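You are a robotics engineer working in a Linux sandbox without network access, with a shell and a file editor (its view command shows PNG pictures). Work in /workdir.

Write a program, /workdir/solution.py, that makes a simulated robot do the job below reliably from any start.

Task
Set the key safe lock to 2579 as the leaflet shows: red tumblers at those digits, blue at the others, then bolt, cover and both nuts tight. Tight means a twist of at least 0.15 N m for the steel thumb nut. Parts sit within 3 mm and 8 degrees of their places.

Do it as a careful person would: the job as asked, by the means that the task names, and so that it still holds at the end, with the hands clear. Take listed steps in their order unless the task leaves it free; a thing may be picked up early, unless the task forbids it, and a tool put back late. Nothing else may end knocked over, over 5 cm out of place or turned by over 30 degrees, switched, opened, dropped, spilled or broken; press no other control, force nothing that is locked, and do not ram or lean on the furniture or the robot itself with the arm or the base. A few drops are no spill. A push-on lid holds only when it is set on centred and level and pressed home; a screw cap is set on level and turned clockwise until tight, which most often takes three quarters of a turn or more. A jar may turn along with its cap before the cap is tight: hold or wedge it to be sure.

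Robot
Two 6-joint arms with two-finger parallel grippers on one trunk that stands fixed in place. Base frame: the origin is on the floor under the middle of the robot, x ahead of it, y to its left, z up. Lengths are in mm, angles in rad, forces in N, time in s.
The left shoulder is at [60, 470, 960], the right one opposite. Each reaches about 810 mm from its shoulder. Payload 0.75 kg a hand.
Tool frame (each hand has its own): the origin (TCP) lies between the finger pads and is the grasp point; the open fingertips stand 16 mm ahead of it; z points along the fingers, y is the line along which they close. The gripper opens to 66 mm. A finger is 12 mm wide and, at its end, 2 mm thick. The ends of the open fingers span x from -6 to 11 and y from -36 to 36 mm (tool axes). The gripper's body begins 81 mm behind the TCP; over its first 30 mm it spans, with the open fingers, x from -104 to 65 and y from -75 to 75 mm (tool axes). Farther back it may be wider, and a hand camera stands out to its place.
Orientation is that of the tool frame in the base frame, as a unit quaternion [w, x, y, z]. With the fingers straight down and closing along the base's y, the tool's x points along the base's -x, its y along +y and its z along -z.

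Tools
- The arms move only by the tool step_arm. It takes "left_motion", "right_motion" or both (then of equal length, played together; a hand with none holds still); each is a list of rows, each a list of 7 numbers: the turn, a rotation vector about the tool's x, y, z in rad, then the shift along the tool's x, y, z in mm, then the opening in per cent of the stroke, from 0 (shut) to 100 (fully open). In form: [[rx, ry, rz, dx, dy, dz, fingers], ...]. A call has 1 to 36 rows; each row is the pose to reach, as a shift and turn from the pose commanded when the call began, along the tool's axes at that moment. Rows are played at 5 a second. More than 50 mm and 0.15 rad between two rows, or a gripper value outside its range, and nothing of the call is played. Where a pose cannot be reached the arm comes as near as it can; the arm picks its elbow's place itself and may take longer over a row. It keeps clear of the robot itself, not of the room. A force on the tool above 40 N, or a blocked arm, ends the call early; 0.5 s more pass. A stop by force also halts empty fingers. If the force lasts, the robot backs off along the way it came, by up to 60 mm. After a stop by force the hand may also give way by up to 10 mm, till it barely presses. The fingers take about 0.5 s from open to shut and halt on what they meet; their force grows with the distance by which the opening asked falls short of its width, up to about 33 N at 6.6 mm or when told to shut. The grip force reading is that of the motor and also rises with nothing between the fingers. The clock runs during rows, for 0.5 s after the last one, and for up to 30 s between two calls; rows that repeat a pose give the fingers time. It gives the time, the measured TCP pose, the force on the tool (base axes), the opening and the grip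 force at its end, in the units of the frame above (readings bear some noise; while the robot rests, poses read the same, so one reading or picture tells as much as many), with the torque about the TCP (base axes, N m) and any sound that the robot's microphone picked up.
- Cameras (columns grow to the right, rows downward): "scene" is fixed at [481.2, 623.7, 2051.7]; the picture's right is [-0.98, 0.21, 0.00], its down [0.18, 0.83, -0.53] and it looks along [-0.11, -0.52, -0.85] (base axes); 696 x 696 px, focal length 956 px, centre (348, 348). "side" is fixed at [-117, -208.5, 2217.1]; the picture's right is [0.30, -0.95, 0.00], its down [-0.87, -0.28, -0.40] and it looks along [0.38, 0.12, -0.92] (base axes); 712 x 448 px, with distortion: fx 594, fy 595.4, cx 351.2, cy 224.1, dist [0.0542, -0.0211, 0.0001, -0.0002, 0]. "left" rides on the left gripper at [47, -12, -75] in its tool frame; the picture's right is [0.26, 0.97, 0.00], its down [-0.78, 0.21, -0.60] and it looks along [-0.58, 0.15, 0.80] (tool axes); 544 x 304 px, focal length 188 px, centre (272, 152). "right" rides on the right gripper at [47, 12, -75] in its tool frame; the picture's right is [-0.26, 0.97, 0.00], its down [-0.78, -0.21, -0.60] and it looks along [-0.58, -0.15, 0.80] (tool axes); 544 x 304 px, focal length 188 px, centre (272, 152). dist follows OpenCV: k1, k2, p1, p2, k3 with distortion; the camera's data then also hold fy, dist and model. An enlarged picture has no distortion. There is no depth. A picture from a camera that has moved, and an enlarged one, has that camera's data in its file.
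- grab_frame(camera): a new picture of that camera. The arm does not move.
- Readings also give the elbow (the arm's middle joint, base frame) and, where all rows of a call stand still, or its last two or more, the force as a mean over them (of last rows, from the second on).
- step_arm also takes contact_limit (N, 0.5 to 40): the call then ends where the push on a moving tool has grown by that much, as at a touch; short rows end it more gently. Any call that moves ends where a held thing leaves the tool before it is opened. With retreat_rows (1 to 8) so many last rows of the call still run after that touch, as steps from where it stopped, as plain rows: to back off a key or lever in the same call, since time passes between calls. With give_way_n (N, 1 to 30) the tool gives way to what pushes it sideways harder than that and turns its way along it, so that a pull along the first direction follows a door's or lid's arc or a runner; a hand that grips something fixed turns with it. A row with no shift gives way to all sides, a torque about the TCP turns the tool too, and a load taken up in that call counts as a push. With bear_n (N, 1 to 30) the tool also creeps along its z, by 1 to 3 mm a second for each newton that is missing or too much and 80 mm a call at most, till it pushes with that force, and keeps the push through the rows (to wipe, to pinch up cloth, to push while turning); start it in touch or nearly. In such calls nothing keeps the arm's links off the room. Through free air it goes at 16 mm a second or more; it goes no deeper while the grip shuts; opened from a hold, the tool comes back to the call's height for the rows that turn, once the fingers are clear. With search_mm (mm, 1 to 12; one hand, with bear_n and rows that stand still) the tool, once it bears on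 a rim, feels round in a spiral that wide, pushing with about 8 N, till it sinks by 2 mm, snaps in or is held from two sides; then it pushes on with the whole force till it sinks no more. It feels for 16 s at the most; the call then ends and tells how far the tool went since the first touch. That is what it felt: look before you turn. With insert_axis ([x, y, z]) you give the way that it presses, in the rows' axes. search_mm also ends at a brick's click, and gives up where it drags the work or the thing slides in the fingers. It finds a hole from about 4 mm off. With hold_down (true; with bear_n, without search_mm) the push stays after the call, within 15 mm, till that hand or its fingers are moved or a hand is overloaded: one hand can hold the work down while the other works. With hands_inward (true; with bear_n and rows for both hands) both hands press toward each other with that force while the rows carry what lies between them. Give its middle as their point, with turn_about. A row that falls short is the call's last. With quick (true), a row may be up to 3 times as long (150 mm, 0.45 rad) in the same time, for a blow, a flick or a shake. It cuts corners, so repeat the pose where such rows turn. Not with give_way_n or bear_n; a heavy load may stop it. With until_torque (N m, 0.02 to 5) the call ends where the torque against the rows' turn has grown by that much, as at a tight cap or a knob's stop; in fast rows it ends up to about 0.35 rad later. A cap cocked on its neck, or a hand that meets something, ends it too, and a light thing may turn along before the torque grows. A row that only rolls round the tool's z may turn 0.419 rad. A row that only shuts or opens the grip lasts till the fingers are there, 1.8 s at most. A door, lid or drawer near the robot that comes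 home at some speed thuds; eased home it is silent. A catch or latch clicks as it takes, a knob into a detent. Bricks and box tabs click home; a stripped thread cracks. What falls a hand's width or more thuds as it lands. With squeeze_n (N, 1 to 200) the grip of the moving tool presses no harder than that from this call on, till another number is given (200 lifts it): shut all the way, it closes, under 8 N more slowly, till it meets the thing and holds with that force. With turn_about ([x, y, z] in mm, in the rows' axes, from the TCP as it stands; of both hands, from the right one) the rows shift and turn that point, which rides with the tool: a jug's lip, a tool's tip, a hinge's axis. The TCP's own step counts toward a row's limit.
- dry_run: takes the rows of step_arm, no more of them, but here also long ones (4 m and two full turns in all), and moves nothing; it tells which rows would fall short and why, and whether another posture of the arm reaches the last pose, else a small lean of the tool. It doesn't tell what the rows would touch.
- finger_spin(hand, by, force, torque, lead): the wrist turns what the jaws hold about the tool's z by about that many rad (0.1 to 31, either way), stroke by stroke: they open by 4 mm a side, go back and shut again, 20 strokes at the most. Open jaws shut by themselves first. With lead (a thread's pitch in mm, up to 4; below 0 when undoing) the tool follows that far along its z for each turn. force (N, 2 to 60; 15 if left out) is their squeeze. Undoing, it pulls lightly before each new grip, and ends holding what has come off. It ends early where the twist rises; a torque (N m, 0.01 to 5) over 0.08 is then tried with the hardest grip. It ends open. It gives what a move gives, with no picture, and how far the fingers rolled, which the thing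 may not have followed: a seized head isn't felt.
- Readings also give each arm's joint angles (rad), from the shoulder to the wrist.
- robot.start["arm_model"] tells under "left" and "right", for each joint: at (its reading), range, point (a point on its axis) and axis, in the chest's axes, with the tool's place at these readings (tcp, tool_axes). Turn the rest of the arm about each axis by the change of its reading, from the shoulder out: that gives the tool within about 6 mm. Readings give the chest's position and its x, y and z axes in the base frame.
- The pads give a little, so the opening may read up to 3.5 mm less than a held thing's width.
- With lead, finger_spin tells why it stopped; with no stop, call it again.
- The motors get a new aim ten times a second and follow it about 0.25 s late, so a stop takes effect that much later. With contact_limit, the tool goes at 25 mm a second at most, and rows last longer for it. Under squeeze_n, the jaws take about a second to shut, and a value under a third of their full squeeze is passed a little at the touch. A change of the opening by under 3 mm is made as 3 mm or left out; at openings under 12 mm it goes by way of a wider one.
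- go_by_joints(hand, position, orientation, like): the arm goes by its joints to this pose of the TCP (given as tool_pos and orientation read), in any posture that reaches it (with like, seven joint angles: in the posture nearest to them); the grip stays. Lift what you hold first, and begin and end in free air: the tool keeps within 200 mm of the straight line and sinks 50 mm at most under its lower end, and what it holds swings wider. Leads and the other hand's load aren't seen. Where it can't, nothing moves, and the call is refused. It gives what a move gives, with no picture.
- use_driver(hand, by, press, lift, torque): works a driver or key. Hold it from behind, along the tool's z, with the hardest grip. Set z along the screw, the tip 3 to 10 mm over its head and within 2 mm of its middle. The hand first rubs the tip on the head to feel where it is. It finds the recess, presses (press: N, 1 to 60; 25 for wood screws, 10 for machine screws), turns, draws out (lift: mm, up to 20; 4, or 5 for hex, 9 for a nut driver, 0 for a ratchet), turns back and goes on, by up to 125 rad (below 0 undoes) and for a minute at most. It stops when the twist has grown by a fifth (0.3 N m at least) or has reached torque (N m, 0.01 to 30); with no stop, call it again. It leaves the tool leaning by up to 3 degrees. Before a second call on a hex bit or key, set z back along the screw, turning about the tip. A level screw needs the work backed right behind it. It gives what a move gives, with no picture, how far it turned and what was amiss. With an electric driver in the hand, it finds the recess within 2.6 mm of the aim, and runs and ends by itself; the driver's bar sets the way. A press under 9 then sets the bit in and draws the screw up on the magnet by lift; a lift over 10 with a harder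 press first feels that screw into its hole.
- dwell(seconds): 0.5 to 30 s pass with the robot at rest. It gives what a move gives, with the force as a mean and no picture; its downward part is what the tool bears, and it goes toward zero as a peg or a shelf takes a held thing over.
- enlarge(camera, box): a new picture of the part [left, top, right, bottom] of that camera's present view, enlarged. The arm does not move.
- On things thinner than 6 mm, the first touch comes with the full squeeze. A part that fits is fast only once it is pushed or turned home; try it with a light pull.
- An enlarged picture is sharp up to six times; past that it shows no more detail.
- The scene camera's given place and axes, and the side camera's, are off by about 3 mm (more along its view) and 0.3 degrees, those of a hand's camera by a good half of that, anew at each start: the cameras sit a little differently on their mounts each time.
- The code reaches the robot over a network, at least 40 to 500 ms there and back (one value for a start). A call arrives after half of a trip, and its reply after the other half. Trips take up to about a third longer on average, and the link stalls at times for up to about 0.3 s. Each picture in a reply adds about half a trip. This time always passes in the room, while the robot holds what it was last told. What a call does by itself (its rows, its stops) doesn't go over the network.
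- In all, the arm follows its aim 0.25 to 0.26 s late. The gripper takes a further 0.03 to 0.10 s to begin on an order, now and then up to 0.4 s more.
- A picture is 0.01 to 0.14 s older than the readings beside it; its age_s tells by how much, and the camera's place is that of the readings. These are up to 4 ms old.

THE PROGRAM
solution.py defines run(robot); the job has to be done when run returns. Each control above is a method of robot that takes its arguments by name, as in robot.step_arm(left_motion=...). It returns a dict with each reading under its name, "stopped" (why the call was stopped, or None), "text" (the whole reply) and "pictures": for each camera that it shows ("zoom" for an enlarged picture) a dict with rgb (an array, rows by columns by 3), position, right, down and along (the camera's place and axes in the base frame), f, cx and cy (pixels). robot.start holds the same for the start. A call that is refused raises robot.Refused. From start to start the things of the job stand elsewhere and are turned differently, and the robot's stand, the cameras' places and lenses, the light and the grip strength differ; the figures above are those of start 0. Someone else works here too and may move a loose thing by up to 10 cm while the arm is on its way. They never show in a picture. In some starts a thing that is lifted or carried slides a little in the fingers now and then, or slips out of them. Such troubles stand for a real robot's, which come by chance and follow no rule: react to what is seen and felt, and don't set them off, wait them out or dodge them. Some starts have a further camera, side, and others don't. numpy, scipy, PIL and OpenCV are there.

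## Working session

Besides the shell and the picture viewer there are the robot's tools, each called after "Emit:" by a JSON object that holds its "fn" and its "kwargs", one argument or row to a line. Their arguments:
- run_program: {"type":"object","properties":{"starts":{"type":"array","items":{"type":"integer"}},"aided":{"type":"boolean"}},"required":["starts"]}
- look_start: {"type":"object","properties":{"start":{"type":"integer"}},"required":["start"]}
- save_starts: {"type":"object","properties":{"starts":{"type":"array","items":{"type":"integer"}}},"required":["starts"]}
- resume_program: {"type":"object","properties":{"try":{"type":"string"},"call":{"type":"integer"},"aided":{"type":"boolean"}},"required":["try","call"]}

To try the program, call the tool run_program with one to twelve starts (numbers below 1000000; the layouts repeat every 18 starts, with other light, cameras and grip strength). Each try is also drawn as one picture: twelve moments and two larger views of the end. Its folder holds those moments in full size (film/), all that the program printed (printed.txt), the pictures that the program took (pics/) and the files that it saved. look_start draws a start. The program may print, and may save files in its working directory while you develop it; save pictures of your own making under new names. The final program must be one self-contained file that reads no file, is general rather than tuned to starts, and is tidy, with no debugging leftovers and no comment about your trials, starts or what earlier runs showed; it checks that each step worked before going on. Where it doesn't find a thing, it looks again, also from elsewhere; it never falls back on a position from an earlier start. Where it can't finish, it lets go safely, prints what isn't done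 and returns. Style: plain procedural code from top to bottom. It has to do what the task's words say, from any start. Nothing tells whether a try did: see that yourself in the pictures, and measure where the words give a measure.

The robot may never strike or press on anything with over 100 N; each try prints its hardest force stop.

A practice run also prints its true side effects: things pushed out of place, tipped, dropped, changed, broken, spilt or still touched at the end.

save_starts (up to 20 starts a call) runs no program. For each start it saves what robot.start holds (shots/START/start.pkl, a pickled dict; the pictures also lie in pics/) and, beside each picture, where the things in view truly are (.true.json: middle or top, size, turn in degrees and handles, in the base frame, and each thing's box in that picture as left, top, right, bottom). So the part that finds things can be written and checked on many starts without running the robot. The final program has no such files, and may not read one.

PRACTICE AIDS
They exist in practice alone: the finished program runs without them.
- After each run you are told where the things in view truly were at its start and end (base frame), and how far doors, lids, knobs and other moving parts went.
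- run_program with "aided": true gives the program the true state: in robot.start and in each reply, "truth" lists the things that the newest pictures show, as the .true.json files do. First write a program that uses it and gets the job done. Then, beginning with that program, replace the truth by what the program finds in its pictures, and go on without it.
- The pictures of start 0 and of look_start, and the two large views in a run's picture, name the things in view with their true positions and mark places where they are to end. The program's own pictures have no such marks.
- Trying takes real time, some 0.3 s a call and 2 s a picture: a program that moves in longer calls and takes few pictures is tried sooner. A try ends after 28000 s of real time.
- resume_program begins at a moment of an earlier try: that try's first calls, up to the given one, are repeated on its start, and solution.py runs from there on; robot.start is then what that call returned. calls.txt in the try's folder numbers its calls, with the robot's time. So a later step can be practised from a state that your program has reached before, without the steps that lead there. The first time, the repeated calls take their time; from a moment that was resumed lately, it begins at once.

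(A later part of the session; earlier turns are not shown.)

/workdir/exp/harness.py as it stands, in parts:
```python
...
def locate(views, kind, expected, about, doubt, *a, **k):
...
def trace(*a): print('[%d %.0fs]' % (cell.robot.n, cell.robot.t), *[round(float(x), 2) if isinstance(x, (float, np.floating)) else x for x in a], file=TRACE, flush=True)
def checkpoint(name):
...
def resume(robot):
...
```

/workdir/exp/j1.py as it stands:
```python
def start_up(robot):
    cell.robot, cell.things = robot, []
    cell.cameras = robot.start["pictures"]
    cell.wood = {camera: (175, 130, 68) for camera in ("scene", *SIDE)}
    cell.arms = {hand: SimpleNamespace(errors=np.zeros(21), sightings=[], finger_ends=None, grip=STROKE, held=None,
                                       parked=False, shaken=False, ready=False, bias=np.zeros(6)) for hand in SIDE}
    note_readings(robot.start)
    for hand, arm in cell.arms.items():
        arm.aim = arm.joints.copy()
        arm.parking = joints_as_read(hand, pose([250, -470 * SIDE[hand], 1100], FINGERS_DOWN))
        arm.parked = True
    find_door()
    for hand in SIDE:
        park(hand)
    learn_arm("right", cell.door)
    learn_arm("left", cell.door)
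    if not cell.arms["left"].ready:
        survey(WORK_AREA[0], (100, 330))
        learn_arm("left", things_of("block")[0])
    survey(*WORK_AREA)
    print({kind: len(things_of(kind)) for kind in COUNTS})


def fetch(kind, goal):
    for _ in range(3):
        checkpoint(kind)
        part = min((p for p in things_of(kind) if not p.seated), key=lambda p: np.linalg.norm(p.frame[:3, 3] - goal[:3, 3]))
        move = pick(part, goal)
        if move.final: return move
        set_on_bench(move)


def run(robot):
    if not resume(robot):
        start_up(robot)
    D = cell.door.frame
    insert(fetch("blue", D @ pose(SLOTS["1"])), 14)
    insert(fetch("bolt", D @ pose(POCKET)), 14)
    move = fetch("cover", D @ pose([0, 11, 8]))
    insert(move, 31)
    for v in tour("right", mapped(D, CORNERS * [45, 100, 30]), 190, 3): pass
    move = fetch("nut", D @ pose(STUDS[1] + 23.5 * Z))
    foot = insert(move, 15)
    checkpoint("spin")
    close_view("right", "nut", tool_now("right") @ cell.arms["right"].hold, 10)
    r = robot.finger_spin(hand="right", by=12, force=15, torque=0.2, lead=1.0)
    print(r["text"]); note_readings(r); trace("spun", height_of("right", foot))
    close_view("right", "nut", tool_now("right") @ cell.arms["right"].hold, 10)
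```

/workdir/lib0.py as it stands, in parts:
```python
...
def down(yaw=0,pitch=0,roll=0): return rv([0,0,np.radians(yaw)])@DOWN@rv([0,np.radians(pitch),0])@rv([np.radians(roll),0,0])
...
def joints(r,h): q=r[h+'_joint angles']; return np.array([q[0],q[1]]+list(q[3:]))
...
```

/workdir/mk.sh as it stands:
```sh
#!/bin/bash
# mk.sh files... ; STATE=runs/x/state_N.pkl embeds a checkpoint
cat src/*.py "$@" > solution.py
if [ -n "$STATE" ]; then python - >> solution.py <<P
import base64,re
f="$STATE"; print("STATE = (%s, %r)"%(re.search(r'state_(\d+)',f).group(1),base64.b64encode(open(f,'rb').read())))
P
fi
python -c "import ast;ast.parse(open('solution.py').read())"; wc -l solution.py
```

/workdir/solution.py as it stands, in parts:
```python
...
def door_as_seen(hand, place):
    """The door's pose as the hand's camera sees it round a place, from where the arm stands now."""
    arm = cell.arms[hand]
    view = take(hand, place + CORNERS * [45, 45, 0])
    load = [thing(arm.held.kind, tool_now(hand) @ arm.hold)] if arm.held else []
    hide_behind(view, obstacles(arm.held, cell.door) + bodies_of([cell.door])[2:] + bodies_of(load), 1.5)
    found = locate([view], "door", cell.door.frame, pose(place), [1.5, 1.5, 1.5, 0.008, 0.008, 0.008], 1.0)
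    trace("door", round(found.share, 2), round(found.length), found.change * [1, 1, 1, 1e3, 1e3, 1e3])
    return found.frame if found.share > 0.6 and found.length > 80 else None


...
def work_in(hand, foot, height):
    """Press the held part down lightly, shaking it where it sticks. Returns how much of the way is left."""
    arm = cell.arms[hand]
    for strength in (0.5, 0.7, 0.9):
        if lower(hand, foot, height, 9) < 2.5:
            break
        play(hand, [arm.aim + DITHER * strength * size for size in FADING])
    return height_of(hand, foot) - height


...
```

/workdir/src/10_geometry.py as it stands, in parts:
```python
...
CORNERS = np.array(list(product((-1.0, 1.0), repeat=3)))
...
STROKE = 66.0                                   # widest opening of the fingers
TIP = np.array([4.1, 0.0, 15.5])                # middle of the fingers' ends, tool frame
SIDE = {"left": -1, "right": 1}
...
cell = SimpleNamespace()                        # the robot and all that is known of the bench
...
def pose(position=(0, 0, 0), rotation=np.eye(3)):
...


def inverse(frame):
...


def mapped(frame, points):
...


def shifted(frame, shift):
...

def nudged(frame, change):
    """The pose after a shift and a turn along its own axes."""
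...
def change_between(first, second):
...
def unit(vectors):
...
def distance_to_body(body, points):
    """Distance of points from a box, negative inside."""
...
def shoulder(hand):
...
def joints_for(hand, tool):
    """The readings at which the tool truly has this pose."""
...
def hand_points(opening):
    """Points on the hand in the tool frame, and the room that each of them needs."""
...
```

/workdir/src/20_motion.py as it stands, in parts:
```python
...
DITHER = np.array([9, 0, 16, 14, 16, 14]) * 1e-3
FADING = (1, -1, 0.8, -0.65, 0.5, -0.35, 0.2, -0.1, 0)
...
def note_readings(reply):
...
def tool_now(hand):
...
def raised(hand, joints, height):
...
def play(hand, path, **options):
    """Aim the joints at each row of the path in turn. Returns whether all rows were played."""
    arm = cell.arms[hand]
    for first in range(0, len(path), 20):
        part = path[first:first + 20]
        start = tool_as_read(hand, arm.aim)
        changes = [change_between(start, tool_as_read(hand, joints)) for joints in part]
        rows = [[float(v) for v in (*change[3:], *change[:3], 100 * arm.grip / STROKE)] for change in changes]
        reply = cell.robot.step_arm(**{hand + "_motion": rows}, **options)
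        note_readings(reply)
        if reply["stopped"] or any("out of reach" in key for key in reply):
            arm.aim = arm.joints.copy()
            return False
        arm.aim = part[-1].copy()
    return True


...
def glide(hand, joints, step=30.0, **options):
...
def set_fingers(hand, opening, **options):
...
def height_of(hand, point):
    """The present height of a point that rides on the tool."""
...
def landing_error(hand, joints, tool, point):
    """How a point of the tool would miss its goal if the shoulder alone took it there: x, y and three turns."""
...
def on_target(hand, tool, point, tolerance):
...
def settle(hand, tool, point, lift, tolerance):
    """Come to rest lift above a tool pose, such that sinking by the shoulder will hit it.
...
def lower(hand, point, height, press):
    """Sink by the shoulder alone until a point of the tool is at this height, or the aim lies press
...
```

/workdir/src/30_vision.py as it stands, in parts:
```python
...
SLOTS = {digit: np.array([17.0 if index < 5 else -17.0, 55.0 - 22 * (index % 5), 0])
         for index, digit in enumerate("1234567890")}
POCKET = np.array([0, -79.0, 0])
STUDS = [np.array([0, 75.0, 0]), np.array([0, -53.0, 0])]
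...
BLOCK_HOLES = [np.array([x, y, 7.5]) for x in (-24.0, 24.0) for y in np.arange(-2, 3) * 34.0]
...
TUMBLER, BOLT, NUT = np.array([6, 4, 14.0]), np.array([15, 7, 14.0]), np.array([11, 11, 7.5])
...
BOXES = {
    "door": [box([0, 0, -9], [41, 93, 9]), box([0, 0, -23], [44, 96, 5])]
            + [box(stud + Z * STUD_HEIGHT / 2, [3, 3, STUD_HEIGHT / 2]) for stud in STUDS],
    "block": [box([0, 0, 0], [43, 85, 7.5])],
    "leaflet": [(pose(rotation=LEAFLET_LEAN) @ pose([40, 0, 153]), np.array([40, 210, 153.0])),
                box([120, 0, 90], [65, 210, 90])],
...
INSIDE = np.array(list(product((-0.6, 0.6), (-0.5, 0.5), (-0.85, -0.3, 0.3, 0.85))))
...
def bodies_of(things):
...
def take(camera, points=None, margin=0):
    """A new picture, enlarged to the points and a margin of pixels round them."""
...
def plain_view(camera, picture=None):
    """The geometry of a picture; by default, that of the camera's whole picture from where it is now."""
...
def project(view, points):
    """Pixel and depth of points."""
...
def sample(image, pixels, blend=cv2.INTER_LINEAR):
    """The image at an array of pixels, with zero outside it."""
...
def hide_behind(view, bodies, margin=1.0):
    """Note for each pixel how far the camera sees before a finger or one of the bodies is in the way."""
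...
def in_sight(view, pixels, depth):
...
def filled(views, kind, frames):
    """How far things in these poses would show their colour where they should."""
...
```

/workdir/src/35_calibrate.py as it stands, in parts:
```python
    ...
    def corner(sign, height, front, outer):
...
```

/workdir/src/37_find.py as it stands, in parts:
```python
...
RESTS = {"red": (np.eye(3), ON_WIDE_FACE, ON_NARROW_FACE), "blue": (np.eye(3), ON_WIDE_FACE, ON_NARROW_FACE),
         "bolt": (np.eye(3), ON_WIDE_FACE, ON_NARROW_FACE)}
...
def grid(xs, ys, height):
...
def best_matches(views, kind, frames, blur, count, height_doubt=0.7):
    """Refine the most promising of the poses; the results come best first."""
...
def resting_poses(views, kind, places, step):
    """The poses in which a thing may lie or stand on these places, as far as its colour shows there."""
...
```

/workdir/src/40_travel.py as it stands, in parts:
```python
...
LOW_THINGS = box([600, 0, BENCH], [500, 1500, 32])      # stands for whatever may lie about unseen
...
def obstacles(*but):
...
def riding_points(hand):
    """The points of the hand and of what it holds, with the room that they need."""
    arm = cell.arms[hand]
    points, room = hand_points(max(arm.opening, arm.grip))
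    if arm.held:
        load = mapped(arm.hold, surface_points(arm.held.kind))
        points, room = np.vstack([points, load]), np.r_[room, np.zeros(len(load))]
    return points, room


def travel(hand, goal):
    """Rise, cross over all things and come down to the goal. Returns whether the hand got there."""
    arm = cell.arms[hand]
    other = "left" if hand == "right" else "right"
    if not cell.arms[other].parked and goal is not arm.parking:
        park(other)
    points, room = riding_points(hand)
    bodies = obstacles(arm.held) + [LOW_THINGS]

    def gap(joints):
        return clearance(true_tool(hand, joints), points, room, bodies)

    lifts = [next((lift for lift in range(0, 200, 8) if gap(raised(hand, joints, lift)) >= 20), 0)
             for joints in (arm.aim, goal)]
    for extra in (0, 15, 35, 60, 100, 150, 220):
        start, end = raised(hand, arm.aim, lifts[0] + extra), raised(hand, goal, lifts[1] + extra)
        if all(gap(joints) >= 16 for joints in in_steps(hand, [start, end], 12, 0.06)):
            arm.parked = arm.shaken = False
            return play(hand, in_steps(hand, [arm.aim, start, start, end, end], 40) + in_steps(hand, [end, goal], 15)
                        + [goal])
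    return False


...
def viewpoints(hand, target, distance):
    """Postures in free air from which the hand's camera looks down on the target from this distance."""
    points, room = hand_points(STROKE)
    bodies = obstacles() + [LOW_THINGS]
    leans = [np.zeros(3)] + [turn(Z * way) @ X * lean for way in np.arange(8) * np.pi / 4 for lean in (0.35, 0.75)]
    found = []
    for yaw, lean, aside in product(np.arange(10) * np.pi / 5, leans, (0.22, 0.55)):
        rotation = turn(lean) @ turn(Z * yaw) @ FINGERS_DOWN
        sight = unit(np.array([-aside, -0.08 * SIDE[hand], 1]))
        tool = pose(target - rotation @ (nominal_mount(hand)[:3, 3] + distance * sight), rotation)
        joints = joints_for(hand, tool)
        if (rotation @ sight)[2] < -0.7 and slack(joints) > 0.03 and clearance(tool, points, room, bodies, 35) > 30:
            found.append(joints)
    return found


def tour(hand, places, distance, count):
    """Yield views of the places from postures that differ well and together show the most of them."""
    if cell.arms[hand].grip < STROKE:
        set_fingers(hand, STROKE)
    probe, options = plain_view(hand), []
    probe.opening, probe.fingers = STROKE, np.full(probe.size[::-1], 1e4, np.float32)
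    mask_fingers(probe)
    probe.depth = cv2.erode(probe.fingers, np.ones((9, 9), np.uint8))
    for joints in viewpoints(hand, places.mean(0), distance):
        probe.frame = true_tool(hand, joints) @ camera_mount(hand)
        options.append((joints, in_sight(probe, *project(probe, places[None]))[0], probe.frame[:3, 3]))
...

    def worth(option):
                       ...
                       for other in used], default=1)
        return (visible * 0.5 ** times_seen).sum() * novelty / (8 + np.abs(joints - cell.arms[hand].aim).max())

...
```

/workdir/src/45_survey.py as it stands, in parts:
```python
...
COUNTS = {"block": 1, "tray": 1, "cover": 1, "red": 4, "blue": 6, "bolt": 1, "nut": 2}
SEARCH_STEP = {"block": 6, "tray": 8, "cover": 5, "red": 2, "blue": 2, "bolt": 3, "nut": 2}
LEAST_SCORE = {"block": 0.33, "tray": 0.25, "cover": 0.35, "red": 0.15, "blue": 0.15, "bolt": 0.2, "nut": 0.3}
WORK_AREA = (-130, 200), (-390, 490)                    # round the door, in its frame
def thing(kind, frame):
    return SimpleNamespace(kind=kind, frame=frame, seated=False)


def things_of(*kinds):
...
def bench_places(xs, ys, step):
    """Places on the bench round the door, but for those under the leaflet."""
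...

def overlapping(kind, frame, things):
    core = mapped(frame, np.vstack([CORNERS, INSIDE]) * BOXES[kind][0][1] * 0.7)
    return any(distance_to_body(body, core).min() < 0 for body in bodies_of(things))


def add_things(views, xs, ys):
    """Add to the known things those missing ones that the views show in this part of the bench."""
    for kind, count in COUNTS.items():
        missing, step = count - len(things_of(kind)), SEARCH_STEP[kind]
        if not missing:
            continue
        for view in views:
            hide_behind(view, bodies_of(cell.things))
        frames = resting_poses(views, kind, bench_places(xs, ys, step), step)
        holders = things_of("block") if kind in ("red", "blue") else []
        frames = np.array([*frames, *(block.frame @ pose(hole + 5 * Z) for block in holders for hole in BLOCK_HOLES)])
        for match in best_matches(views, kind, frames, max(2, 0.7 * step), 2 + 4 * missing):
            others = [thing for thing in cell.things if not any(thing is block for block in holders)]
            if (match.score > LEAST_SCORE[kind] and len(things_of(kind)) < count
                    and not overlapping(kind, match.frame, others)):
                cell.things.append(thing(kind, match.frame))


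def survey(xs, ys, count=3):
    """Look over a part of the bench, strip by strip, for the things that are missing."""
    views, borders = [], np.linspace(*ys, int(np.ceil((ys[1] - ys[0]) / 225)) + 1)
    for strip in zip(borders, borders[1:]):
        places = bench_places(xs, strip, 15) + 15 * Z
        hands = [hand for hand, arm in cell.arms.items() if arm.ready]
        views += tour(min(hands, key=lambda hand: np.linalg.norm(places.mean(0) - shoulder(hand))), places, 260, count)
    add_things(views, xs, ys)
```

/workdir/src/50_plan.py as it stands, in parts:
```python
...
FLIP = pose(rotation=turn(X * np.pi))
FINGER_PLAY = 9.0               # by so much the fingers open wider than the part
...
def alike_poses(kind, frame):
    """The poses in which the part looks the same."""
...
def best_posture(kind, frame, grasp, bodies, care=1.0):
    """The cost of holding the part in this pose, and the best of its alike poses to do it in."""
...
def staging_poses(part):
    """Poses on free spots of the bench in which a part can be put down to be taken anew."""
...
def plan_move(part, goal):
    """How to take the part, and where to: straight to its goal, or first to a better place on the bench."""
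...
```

```bash
cd /workdir && python - <<'E'
# ---- motion
s=open('src/20_motion.py').read()
s=s.replace("            arm.aim = arm.joints.copy()\n","            arm.aim = arm.joints + arm.bias\n")
open('src/20_motion.py','w').write(s)

# ---- travel / tour
s=open('src/40_travel.py').read()
s=s.replace('''    points, room = hand_points(STROKE)
    bodies = obstacles() + [LOW_THINGS]''','''    points, room = riding_points(hand)
    bodies = obstacles(cell.arms[hand].held) + [LOW_THINGS]''')
s=s.replace('''    if cell.arms[hand].grip < STROKE:
        set_fingers(hand, STROKE)
    probe, options = plain_view(hand), []
    probe.opening, probe.fingers = STROKE, np.full''','''    arm = cell.arms[hand]
    if arm.grip < STROKE and not arm.held:
        set_fingers(hand, STROKE)
    probe, options = plain_view(hand), []
    probe.opening, probe.fingers = arm.opening, np.full''').replace("joints - cell.arms[hand].aim","joints - arm.aim")
s=s.replace("hand_points(max(arm.opening, arm.grip))","hand_points(round(max(arm.opening, arm.grip)))")
open('src/40_travel.py','w').write(s)

# ---- survey
s=open('src/45_survey.py').read()
a=s.index('def overlapping')
s=s[:a]+'''def overlapping(kind, frame, things):
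    core = mapped(frame, np.vstack([CORNERS, INSIDE]) * BOXES[kind][0][1] * 0.7)
    return any(distance_to_body(body, core).min() < 0 for body in bodies_of(things))


def on_top(places):
    """The places, raised onto the door, the block or the cover where one of them lies there."""
    places = places.copy()
    for flat in things_of("door", "block", "cover"):
        frame, half = bodies_of([flat])[0]
        under = np.all(np.abs(mapped(inverse(frame), places)[:, :2]) < half[:2], axis=1)
        places[under, 2] = np.maximum(places[under, 2], frame[2, 3] + half[2])
    return places


def sockets(kind):
    """The poses in which a part may stand in a hole."""
    if kind not in ("red", "blue"):
        return [cell.door.frame @ pose(POCKET)] if kind == "bolt" else []
    return ([block.frame @ pose(hole + 5 * Z) for block in things_of("block") for hole in BLOCK_HOLES]
            + [cell.door.frame @ pose(slot) for slot in SLOTS.values()])


def forget(part):
    cell.things = [thing for thing in cell.things if thing is not part]


def drop_vanished(views):
    """Forget the loose things at whose places the views show none of their colour."""
    for loose in [thing for thing in things_of(*COUNTS) if not thing.seated]:
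        for view in views:
            hide_behind(view, obstacles(loose))
        showing = [view for view in views if in_sight(view, *project(view, loose.frame[None, None, :3, 3]))]
        if showing and filled(showing, loose.kind, loose.frame[None]) < 0.25:
            forget(loose)


def add_things(views, xs, ys):
    """Add to the known things those missing ones that the views show in this part of the bench."""
    for kind, count in COUNTS.items():
        missing, step = count - len(things_of(kind)), SEARCH_STEP[kind]
        if not missing:
            continue
        for view in views:
            hide_behind(view, bodies_of(cell.things))
        places = bench_places(xs, ys, step)
        frames = resting_poses(views, kind, on_top(places) if step < 4 else places, step)
        for match in best_matches(views, kind, np.array([*frames, *sockets(kind)]), max(2, 0.7 * step),
                                  2 + 4 * missing):
            in_hole = any(np.linalg.norm((match.frame - socket)[:3, 3]) < 4 for socket in sockets(kind))
            others = things_of("red", "blue", "bolt") if in_hole else cell.things
            if (match.score > LEAST_SCORE[kind] and len(things_of(kind)) < count
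                    and not overlapping(kind, match.frame, others)):
                cell.things.append(thing(kind, match.frame))
                trace("found", kind, match.score, match.frame[:3, 3] - cell.door.frame[:3, 3], match.frame[2, :3])


def nearer_hand(place):
    return min((hand for hand in SIDE if cell.arms[hand].ready), key=lambda hand: np.linalg.norm(place - shoulder(hand)))


def survey(xs, ys, count=3, distance=260):
    """Look over a part of the bench, strip by strip, and bring the known things up to date."""
    views, borders = [], np.linspace(*ys, int(np.ceil((ys[1] - ys[0]) / 225)) + 1)
    for strip in zip(borders, borders[1:]):
        places = bench_places(xs, strip, 15) + 15 * Z
        if len(places):
            views += tour(nearer_hand(places.mean(0)), places, distance, count)
    drop_vanished(views)
    add_things(views, xs, ys)


def search_for(part):
    """Forget a part that is not where it should be, and look for it round there."""
    x, y, _ = mapped(inverse(cell.door.frame), part.frame[:3, 3])
    forget(part)
    survey((max(x - 110, WORK_AREA[0][0] - 20), x + 110), (y - 110, y + 110), 4, 220)
'''
s=s.replace("seated=False)","seated=False, failures=0, notch=0.0)")
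open('src/45_survey.py','w').write(s)
E
cat > src/60_handle.py <<'E'


# ---------------------------------------------------------------- looking closely

NOTCH = {"red": 4.5, "blue": -4.5}              # height of the notch on a tumbler that is the right way up


def nearest_alike(kind, frame, wanted):
    return max(alike_poses(kind, frame), key=lambda variant: (variant[:3, :3] * wanted[:3, :3]).sum())


def underside(kind, frame):
    """The point under a part's middle, level with its lowest corner."""
    return frame[:3, 3] - Z * (np.abs(frame[2, :3]) @ BOXES[kind][0][1])


def close_view(hand, kind, frame, margin):
    return take(hand, mapped(frame, CORNERS * (BOXES[kind][0][1] + margin)))


def notch_sign(view, kind, frame):
    """How much more clearly a tumbler shows its notch where it should than where it would if upside down."""
    eye = mapped(inverse(frame), view.frame[:3, 3])
    if abs(unit(eye)[1]) < 0.2:
        return 0.0
    clearness = []
    for height in (NOTCH[kind], -NOTCH[kind]):
        points = np.array([[[x, 4 * np.sign(eye[1]), height + z] for x in np.arange(-4, 5)]
                           for z in np.arange(-3.5, 3.6, 0.25)])
        pixels, depth = project(view, mapped(frame, points))
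        if in_sight(view, pixels, depth).mean() < 0.8:
            return 0.0
        profile = np.median(np.log(sample(view.rgb, pixels) + 15), axis=1)
        clearness.append(np.linalg.norm(profile[7:-7] - (profile[:-14] + profile[14:]) / 2, axis=1).max())
    return clearness[0] - clearness[1]


def find_in_view(view, part):
    """Find a loose part anew in a close view. Returns whether it is still about where it was."""
    hide_behind(view, obstacles(part))
    step = 3.0 if part.kind == "cover" else 1.5
    places = underside(part.kind, part.frame) + grid(*[np.arange(-9, 9.1, step)] * 2, 0)
    frames = np.array([part.frame, *resting_poses([view], part.kind, places, step)])
    match = best_matches([view], part.kind, frames, 0.6 * step, 6, 1.2)[0]
    trace("look", part.kind, match.score, match.share, match.frame[:3, 3] - part.frame[:3, 3], match.frame[2, :3])
    if match.score < 0.1 or match.share < 0.55:
        return False
    turned_over = part.kind in RESTS and match.frame[:3, 2] @ part.frame[:3, 2] < -0.3
    part.frame = nearest_alike(part.kind, match.frame @ FLIP if turned_over else match.frame, part.frame)
    if part.kind in NOTCH:
        part.notch += notch_sign(view, part.kind, part.frame)
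        trace("notch", part.notch)
        if part.notch < (-0.12 if part.frame[2, 2] > 0.9 else 0):
            part.frame, part.notch = part.frame @ FLIP, -part.notch
    return True


def read_notch(part):
    """Look at a lying tumbler from several sides until it is clear which end is its top."""
    hand = nearer_hand(part.frame[:3, 3])
    for view in tour(hand, mapped(part.frame, CORNERS * (TUMBLER + 12)), 170, 5):
        if find_in_view(view, part) and part.notch > 0.15:
            return


def measure_hold(hand):
    """Measure how the part sits in the fingers, for it may have slid. Returns whether it was made out."""
    arm = cell.arms[hand]
    tool, part = tool_now(hand), arm.held
    if arm.opening < arm.width - 4.5:
        return False
    view = close_view(hand, part.kind, tool @ arm.hold, 6)
    hide_behind(view, obstacles(part))
    fits = []
    for doubt in (1.0, 4.0):
        fits.append(locate([view], part.kind, tool @ arm.hold, tool @ pose(TIP),
                           [doubt, 0.3, doubt, 0.015, 0.05 * doubt, 0.015], 0.3 + 0.3 * doubt))
        trace("hold", fits[-1].share, fits[-1].length, fits[-1].change * [1, 1, 1, 1e3, 1e3, 1e3], arm.opening)
        if fits[-1].share > 0.8:
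            break
    found = max(fits, key=lambda result: result.share)
    if found.share > 0.55:
        arm.hold = inverse(tool) @ found.frame
    return found.share > 0.55


def door_as_seen(hand, place):
    """The door's pose as the hand's camera sees it round a place, from where the arm stands now."""
    arm = cell.arms[hand]
    view = take(hand, place + CORNERS * [50, 50, 0])
    load = [thing(arm.held.kind, tool_now(hand) @ arm.hold)] if arm.held else []
    hide_behind(view, obstacles(arm.held, cell.door) + bodies_of([cell.door])[2:] + bodies_of(load), 1.5)
    found = locate([view], "door", cell.door.frame, pose(place), [1.5, 1.5, 1.5, 0.008, 0.008, 0.008], 1.0)
    trace("door", found.share, found.length, found.change * [1, 1, 1, 1e3, 1e3, 1e3])
    return found.frame if found.share > 0.6 and found.length > 60 else None


# ---------------------------------------------------------------- taking a part

def lift(hand, height=45):
    cell.arms[hand].shaken = False
    return glide(hand, raised(hand, cell.arms[hand].aim, height), 6)


def let_go(hand):
    arm = cell.arms[hand]
    arm.held.frame, arm.held = tool_now(hand) @ arm.hold, None
    set_fingers(hand, arm.width + FINGER_PLAY - 2)
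    lift(hand)


def grasp_part(part, move):
    """Go down round the part, shut the fingers and lift it. Returns whether the fingers hold something."""
    hand, grasp = move.grasp.hand, move.grasp
    arm, tool = cell.arms[hand], nearest_alike(part.kind, part.frame, move.start) @ grasp.tool
    set_fingers(hand, grasp.width + FINGER_PLAY)
    settle(hand, tool, TIP, 20, 0.9)
    if on_target(hand, tool, TIP, 2) and lower(hand, TIP, mapped(tool, TIP)[2], 10) < 3:
        set_fingers(hand, 0)
        offset = change_between(tool, tool_now(hand))
        trace("shut", offset * [1, 1, 1, 1e3, 1e3, 1e3], arm.opening)
        arm.held, arm.width, arm.hold = part, grasp.width, inverse(nudged(grasp.tool, offset * [1, 0, 1, 0, 1, 0]))
        if abs(arm.opening + 1 - grasp.width) > 2.5:
            let_go(hand)
            return False
    lift(hand)
    return arm.held is part


def pick(part, goal):
    """Look at the part and take it. Returns the move that it is taken for, if the fingers shut on it."""
    if part.kind in NOTCH and part.frame[2, 2] < 0.9 and part.notch < 0.15:
        read_notch(part)
    for _ in range(4):
        move = plan_move(part, goal)
        if not move:
            return None
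        hand = move.grasp.hand
        trace("plan", part.kind, hand, move.grasp.width, move.cost, move.final, part.frame[:3, 3] - cell.door.frame[:3, 3], move.end[:3, 3] - cell.door.frame[:3, 3])
        if not (travel(hand, raised(hand, joints_for(hand, move.start @ move.grasp.tool), 40))
                and set_fingers(hand, 50) and find_in_view(close_view(hand, part.kind, part.frame, 12), part)):
            return None
        change = change_between(move.start, nearest_alike(part.kind, part.frame, move.start))
        if np.linalg.norm(change[:3]) < 5 and np.linalg.norm(change[3:]) < 0.2:
            return move if grasp_part(part, move) else None
    return None


# ---------------------------------------------------------------- setting a part down

def posture_for(hand, frame):
    """The cost of bringing the held part to a pose, and the best of its alike poses for that."""
    arm = cell.arms[hand]
    grasp = SimpleNamespace(hand=hand, tool=inverse(arm.hold), width=arm.width, short=0)
    return best_posture(arm.held.kind, frame, grasp, obstacles(arm.held))


def carry(hand, frame, height):
    """Bring the held part to a height above a pose. Returns whether it arrived in the fingers."""
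    arm = cell.arms[hand]
    goal = raised(hand, joints_for(hand, frame @ inverse(arm.hold)), height)
    return any(arm.opening > arm.width - 4.5 and travel(hand, goal) for _ in range(3))


def set_on_bench(hand, wanted=None):
    """Put the held part down in the wanted pose or, failing that, on any free spot of the bench."""
    arm = cell.arms[hand]
    part = arm.held
    cost, end = (np.inf, None) if wanted is None else posture_for(hand, wanted)
    if np.isinf(cost):
        cost, end = min((posture_for(hand, frame) for frame in [part.frame, *staging_poses(part)]),
                        key=lambda option: option[0])
    if carry(hand, end, 25):
        measure_hold(hand)
        tool = end @ inverse(arm.hold)
        foot = mapped(inverse(tool), underside(part.kind, end))
        settle(hand, tool, foot, 15, 1.5)
        lower(hand, foot, underside(part.kind, end)[2] - 3, 6)
    let_go(hand)
    part.frame = shifted(part.frame, Z * (underside(part.kind, end) - underside(part.kind, part.frame)))


def work_in(hand, foot, height):
    """Press the held part down lightly, shaking it where it sticks. Returns how much of the way is left."""
    arm = cell.arms[hand]
    for strength in (0.5, 0.7, 0.9):
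        if lower(hand, foot, height, 8) < 2.5:
            break
        play(hand, [arm.aim + DITHER * strength * size for size in FADING])
    return height_of(hand, foot) - height


def line_up(hand, seat, depth):
    """Hold the part just above the way into its seat (a pose on the door), steering by the hand's camera.
    Returns the part's lowest point in the tool frame and the height of the way in."""
    arm = cell.arms[hand]
    kind = arm.held.kind
    for look in range(5):
        door = measure_hold(hand) and door_as_seen(hand, mapped(cell.door.frame, seat[:3, 3] * [1, 1, 0]))
        if door is None or door is False:
            return None
        entry = shifted(door @ seat, depth * Z)
        tool = entry @ inverse(arm.hold)
        foot = mapped(inverse(tool), underside(kind, entry))
        trace("error", landing_error(hand, arm.joints, tool, foot) * [1, 1, 1e3, 1e3, 1e3])
        if arm.shaken and on_target(hand, tool, foot, 0.6 + 0.1 * look):
            return foot, underside(kind, entry)[2]
        settle(hand, tool, foot, 10, 0.5)
    return None


def insert(hand, goal, depth):
    """Bring the held part down into or onto its seat. Returns how far it went in; it stays in the fingers."""
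    arm = cell.arms[hand]
    cost, end = posture_for(hand, goal)
    if np.isinf(cost) or not carry(hand, end, depth + 20):
        return 0
    for _ in range(3):
        lined_up = line_up(hand, inverse(cell.door.frame) @ end, depth)
        if not lined_up:
            break
        foot, rim = lined_up
        entered = depth - work_in(hand, foot, rim - depth)
        trace("entered", entered)
        if entered > 0.4 * depth:
            return entered
        lift(hand, 22)
    return 0
E
python - <<'E'
s=open('exp/j1.py').read()
a=s.index('def fetch(')
s=s[:a]+'''def fetch(kind, goal):
    for _ in range(4):
        checkpoint(kind)
        part = min((p for p in things_of(kind) if not p.seated), key=lambda p: np.linalg.norm(p.frame[:3, 3] - goal[:3, 3]))
        move = pick(part, goal)
        if not move: search_for(part)
        elif move.final: return move
        else: set_on_bench(move.grasp.hand, move.end)


def run(robot):
    if not resume(robot):
        start_up(robot)
    for t in cell.things: t.notch = 0; t.failures = 0
    D = cell.door.frame; h = "right"; arm = cell.arms[h]
    goal = D @ pose([0, 11, 8])
    fetch("cover", goal)
    measure_hold(h)
    if not insert(h, goal, 31): return
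    arm.held.seated = True
    let_go(h)
    for v in tour("right", mapped(D, CORNERS * [45, 100, 30]), 190, 4): pass
    goal = D @ pose(STUDS[1] + 23.5 * Z)
    fetch("nut", goal)
    end = posture_for(h, goal)[1]; carry(h, end, 35)
    foot, rim = line_up(h, inverse(D) @ end, 15)
    checkpoint("lined")
    lower(h, foot, rim - 15, 8)
    checkpoint("spin")
    close_view("right", "nut", tool_now("right") @ cell.arms["right"].hold, 10)
    r = robot.finger_spin(hand="right", by=12, force=15, torque=0.2, lead=1.0)
    print(r["text"]); note_readings(r); trace("spun", height_of("right", foot))
    close_view("right", "nut", tool_now("right") @ cell.arms["right"].hold, 10)
'''
open('exp/j1.py','w').write(s)
E
ls runs/014_start11/*.pkl; STATE=runs/014_start11/state_364.pkl ./mk.sh exp/j1.py exp/harness.py; tail -7 runs/014_start11/calls.txt
```

```text
runs/014_start11/log.pkl
runs/014_start11/state.pkl
runs/014_start11/state_286.pkl
runs/014_start11/state_323.pkl
runs/014_start11/state_364.pkl
1451 solution.py
362 659.0 s enlarge
363 660.5 s step_arm
364 662.7 s step_arm
365 667.6 s step_arm
366 668.4 s step_arm
367 669.8 s step_arm
368 669.9 s enlarge
```

```bash
cd /workdir && ls && wc -l src/*.py exp/*.py && cat mk.sh && cat exp/j1.py && cat exp/harness.py
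```

```text
dev.py
exp
lib0.py
mk.sh
pics
runs
shots
show.py
solution.py
src
start0
t1.py
t10.py
t11.py
t12.py
t13.py
t14.py
t15.py
t16.py
t17.py
t18.py
t19.py
t2.py
t20.py
t21.py
t22.py
t23.py
t24.py
t25.py
t3.py
t4.py
t5.py
t6.py
t7.py
t8.py
t9.py
tools_log.py
tools_montage.py
tools_reach.py
tools_truth.py
tools_view.py
v
  177 src/10_geometry.py
  125 src/20_motion.py
  345 src/30_vision.py
   53 src/35_calibrate.py
   49 src/37_find.py
   99 src/40_travel.py
  155 src/45_survey.py
  112 src/50_plan.py
  228 src/60_handle.py
   48 exp/base.py
   68 exp/collect.py
   24 exp/e1.py
   36 exp/e2.py
   40 exp/e3.py
   49 exp/harness.py
   58 exp/j1.py
   45 exp/kin.py
   19 exp/s1.py
   68 exp/vis.py
 1798 total
#!/bin/bash
# mk.sh files... ; STATE=runs/x/state_N.pkl embeds a checkpoint
cat src/*.py "$@" > solution.py
if [ -n "$STATE" ]; then python - >> solution.py <<P
import base64,re
f="$STATE"; print("STATE = (%s, %r)"%(re.search(r'state_(\d+)',f).group(1),base64.b64encode(open(f,'rb').read())))
P
fi
python -c "import ast;ast.parse(open('solution.py').read())"; wc -l solution.py


def start_up(robot):
    cell.robot, cell.things = robot, []
    cell.cameras = robot.start["pictures"]
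    cell.wood = {camera: (175, 130, 68) for camera in ("scene", *SIDE)}
    cell.arms = {hand: SimpleNamespace(errors=np.zeros(21), sightings=[], finger_ends=None, grip=STROKE, held=None,
                                       parked=False, shaken=False, ready=False, bias=np.zeros(6)) for hand in SIDE}
    note_readings(robot.start)
    for hand, arm in cell.arms.items():
        arm.aim = arm.joints.copy()
        arm.parking = joints_as_read(hand, pose([250, -470 * SIDE[hand], 1100], FINGERS_DOWN))
        arm.parked = True
    find_door()
    for hand in SIDE:
        park(hand)
    learn_arm("right", cell.door)
    learn_arm("left", cell.door)
    if not cell.arms["left"].ready:
        survey(WORK_AREA[0], (100, 330))
        learn_arm("left", things_of("block")[0])
    survey(*WORK_AREA)
    print({kind: len(things_of(kind)) for kind in COUNTS})


def fetch(kind, goal):
    for _ in range(4):
        checkpoint(kind)
        part = min((p for p in things_of(kind) if not p.seated), key=lambda p: np.linalg.norm(p.frame[:3, 3] - goal[:3, 3]))
        move = pick(part, goal)
        if not move: search_for(part)
        elif move.final: return move
        else: set_on_bench(move.grasp.hand, move.end)


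def run(robot):
    if not resume(robot):
        start_up(robot)
    for t in cell.things: t.notch = 0; t.failures = 0
    D = cell.door.frame; h = "right"; arm = cell.arms[h]
    goal = D @ pose([0, 11, 8])
    fetch("cover", goal)
    measure_hold(h)
    if not insert(h, goal, 31): return
    arm.held.seated = True
    let_go(h)
    for v in tour("right", mapped(D, CORNERS * [45, 100, 30]), 190, 4): pass
    goal = D @ pose(STUDS[1] + 23.5 * Z)
    fetch("nut", goal)
    end = posture_for(h, goal)[1]; carry(h, end, 35)
    foot, rim = line_up(h, inverse(D) @ end, 15)
    checkpoint("lined")
    lower(h, foot, rim - 15, 8)
    checkpoint("spin")
    close_view("right", "nut", tool_now("right") @ cell.arms["right"].hold, 10)
    r = robot.finger_spin(hand="right", by=12, force=15, torque=0.2, lead=1.0)
    print(r["text"]); note_readings(r); trace("spun", height_of("right", foot))
    close_view("right", "nut", tool_now("right") @ cell.arms["right"].hold, 10)


# ======== practice harness
import pickle, time as _time, traceback
np.set_printoptions(precision=2, suppress=True, linewidth=170, legacy='1.25')
LOG = []
class Spy:
    def __init__(s, robot): s.robot, s.start, s.Refused, s.n, s.truth, s.t = robot, robot.start, robot.Refused, 0, {}, 0
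    def __getattr__(s, name):
        def call(**k):
            r = getattr(s.robot, name)(**k); s.n += 1; s.t = r.get('time', s.t); s.last = r
            if r.get('pictures'): s.truth = r.get('truth') or []
            if r.get('stopped') or 'sound' in r['text']: trace('!!', name, r.get('stopped'), [l for l in r['text'].split('\n') if 'sound' in l])
            LOG.append(dict(what='call', n=s.n, name=name, args=k, reply={a: b for a, b in r.items() if a not in ('pictures', 'truth')}, aims={h: a.aim.copy() for h, a in cell.arms.items()}))
            return r
        return call
_as_view = as_view
def as_view(camera, picture):
    v = _as_view(camera, picture); q = dict(picture); q['rgb'] = cv2.imencode('.png', picture['rgb'])[1]; a = cell.arms.get(camera)
    v.id = cell.robot.n
    LOG.append(dict(what='view', n=v.id, tag=traceback.extract_stack()[-3].name + '/' + traceback.extract_stack()[-4].name, cam=camera, pic=q, frame=v.frame, truth=cell.robot.truth, joints=a and a.joints.copy(), opening=a and a.opening, errors=a and a.errors.copy(),
                    things=[dict(vars(t)) for t in getattr(cell, 'things', [])], held=a and a.held and (a.held.kind, a.hold.copy())))
    return v
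_locate = locate
def locate(views, kind, expected, about, doubt, *a, **k):
    r = _locate(views, kind, expected, about, doubt, *a, **k)
    LOG.append(dict(what='fit', n=views[0].id, kind=kind, expected=expected, about=about, doubt=doubt, frame=r.frame, share=r.share, length=r.length))
    return r
def save_state(name):
    d = {k: v for k, v in vars(cell).items() if k != 'robot'}
    d['cameras'] = {c: dict(p, rgb=np.zeros((*p['rgb'].shape[:2], 0))) for c, p in d['cameras'].items()}
    pickle.dump(d, open(name, 'wb'))
TRACE = open('trace.txt', 'w')
def trace(*a): print('[%d %.0fs]' % (cell.robot.n, cell.robot.t), *[round(float(x), 2) if isinstance(x, (float, np.floating)) else x for x in a], file=TRACE, flush=True)
def checkpoint(name):
    save_state('state_%d.pkl' % cell.robot.n); trace('CHECKPOINT', name)
STATE = None
def resume(robot):
    if STATE is None: return False
    import base64
    for k, v in pickle.loads(base64.b64decode(STATE[1])).items(): setattr(cell, k, v)
    cell.robot = robot; robot.n = STATE[0]; robot.last = robot.start
    return True
_run = run
def run(robot):
    try: _run(Spy(robot))
    except Exception: print(traceback.format_exc())
    finally:
        pickle.dump(LOG, open('log.pkl', 'wb')); save_state('state.pkl'); print('calls', cell.robot.n, 'time', cell.robot.t)
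```

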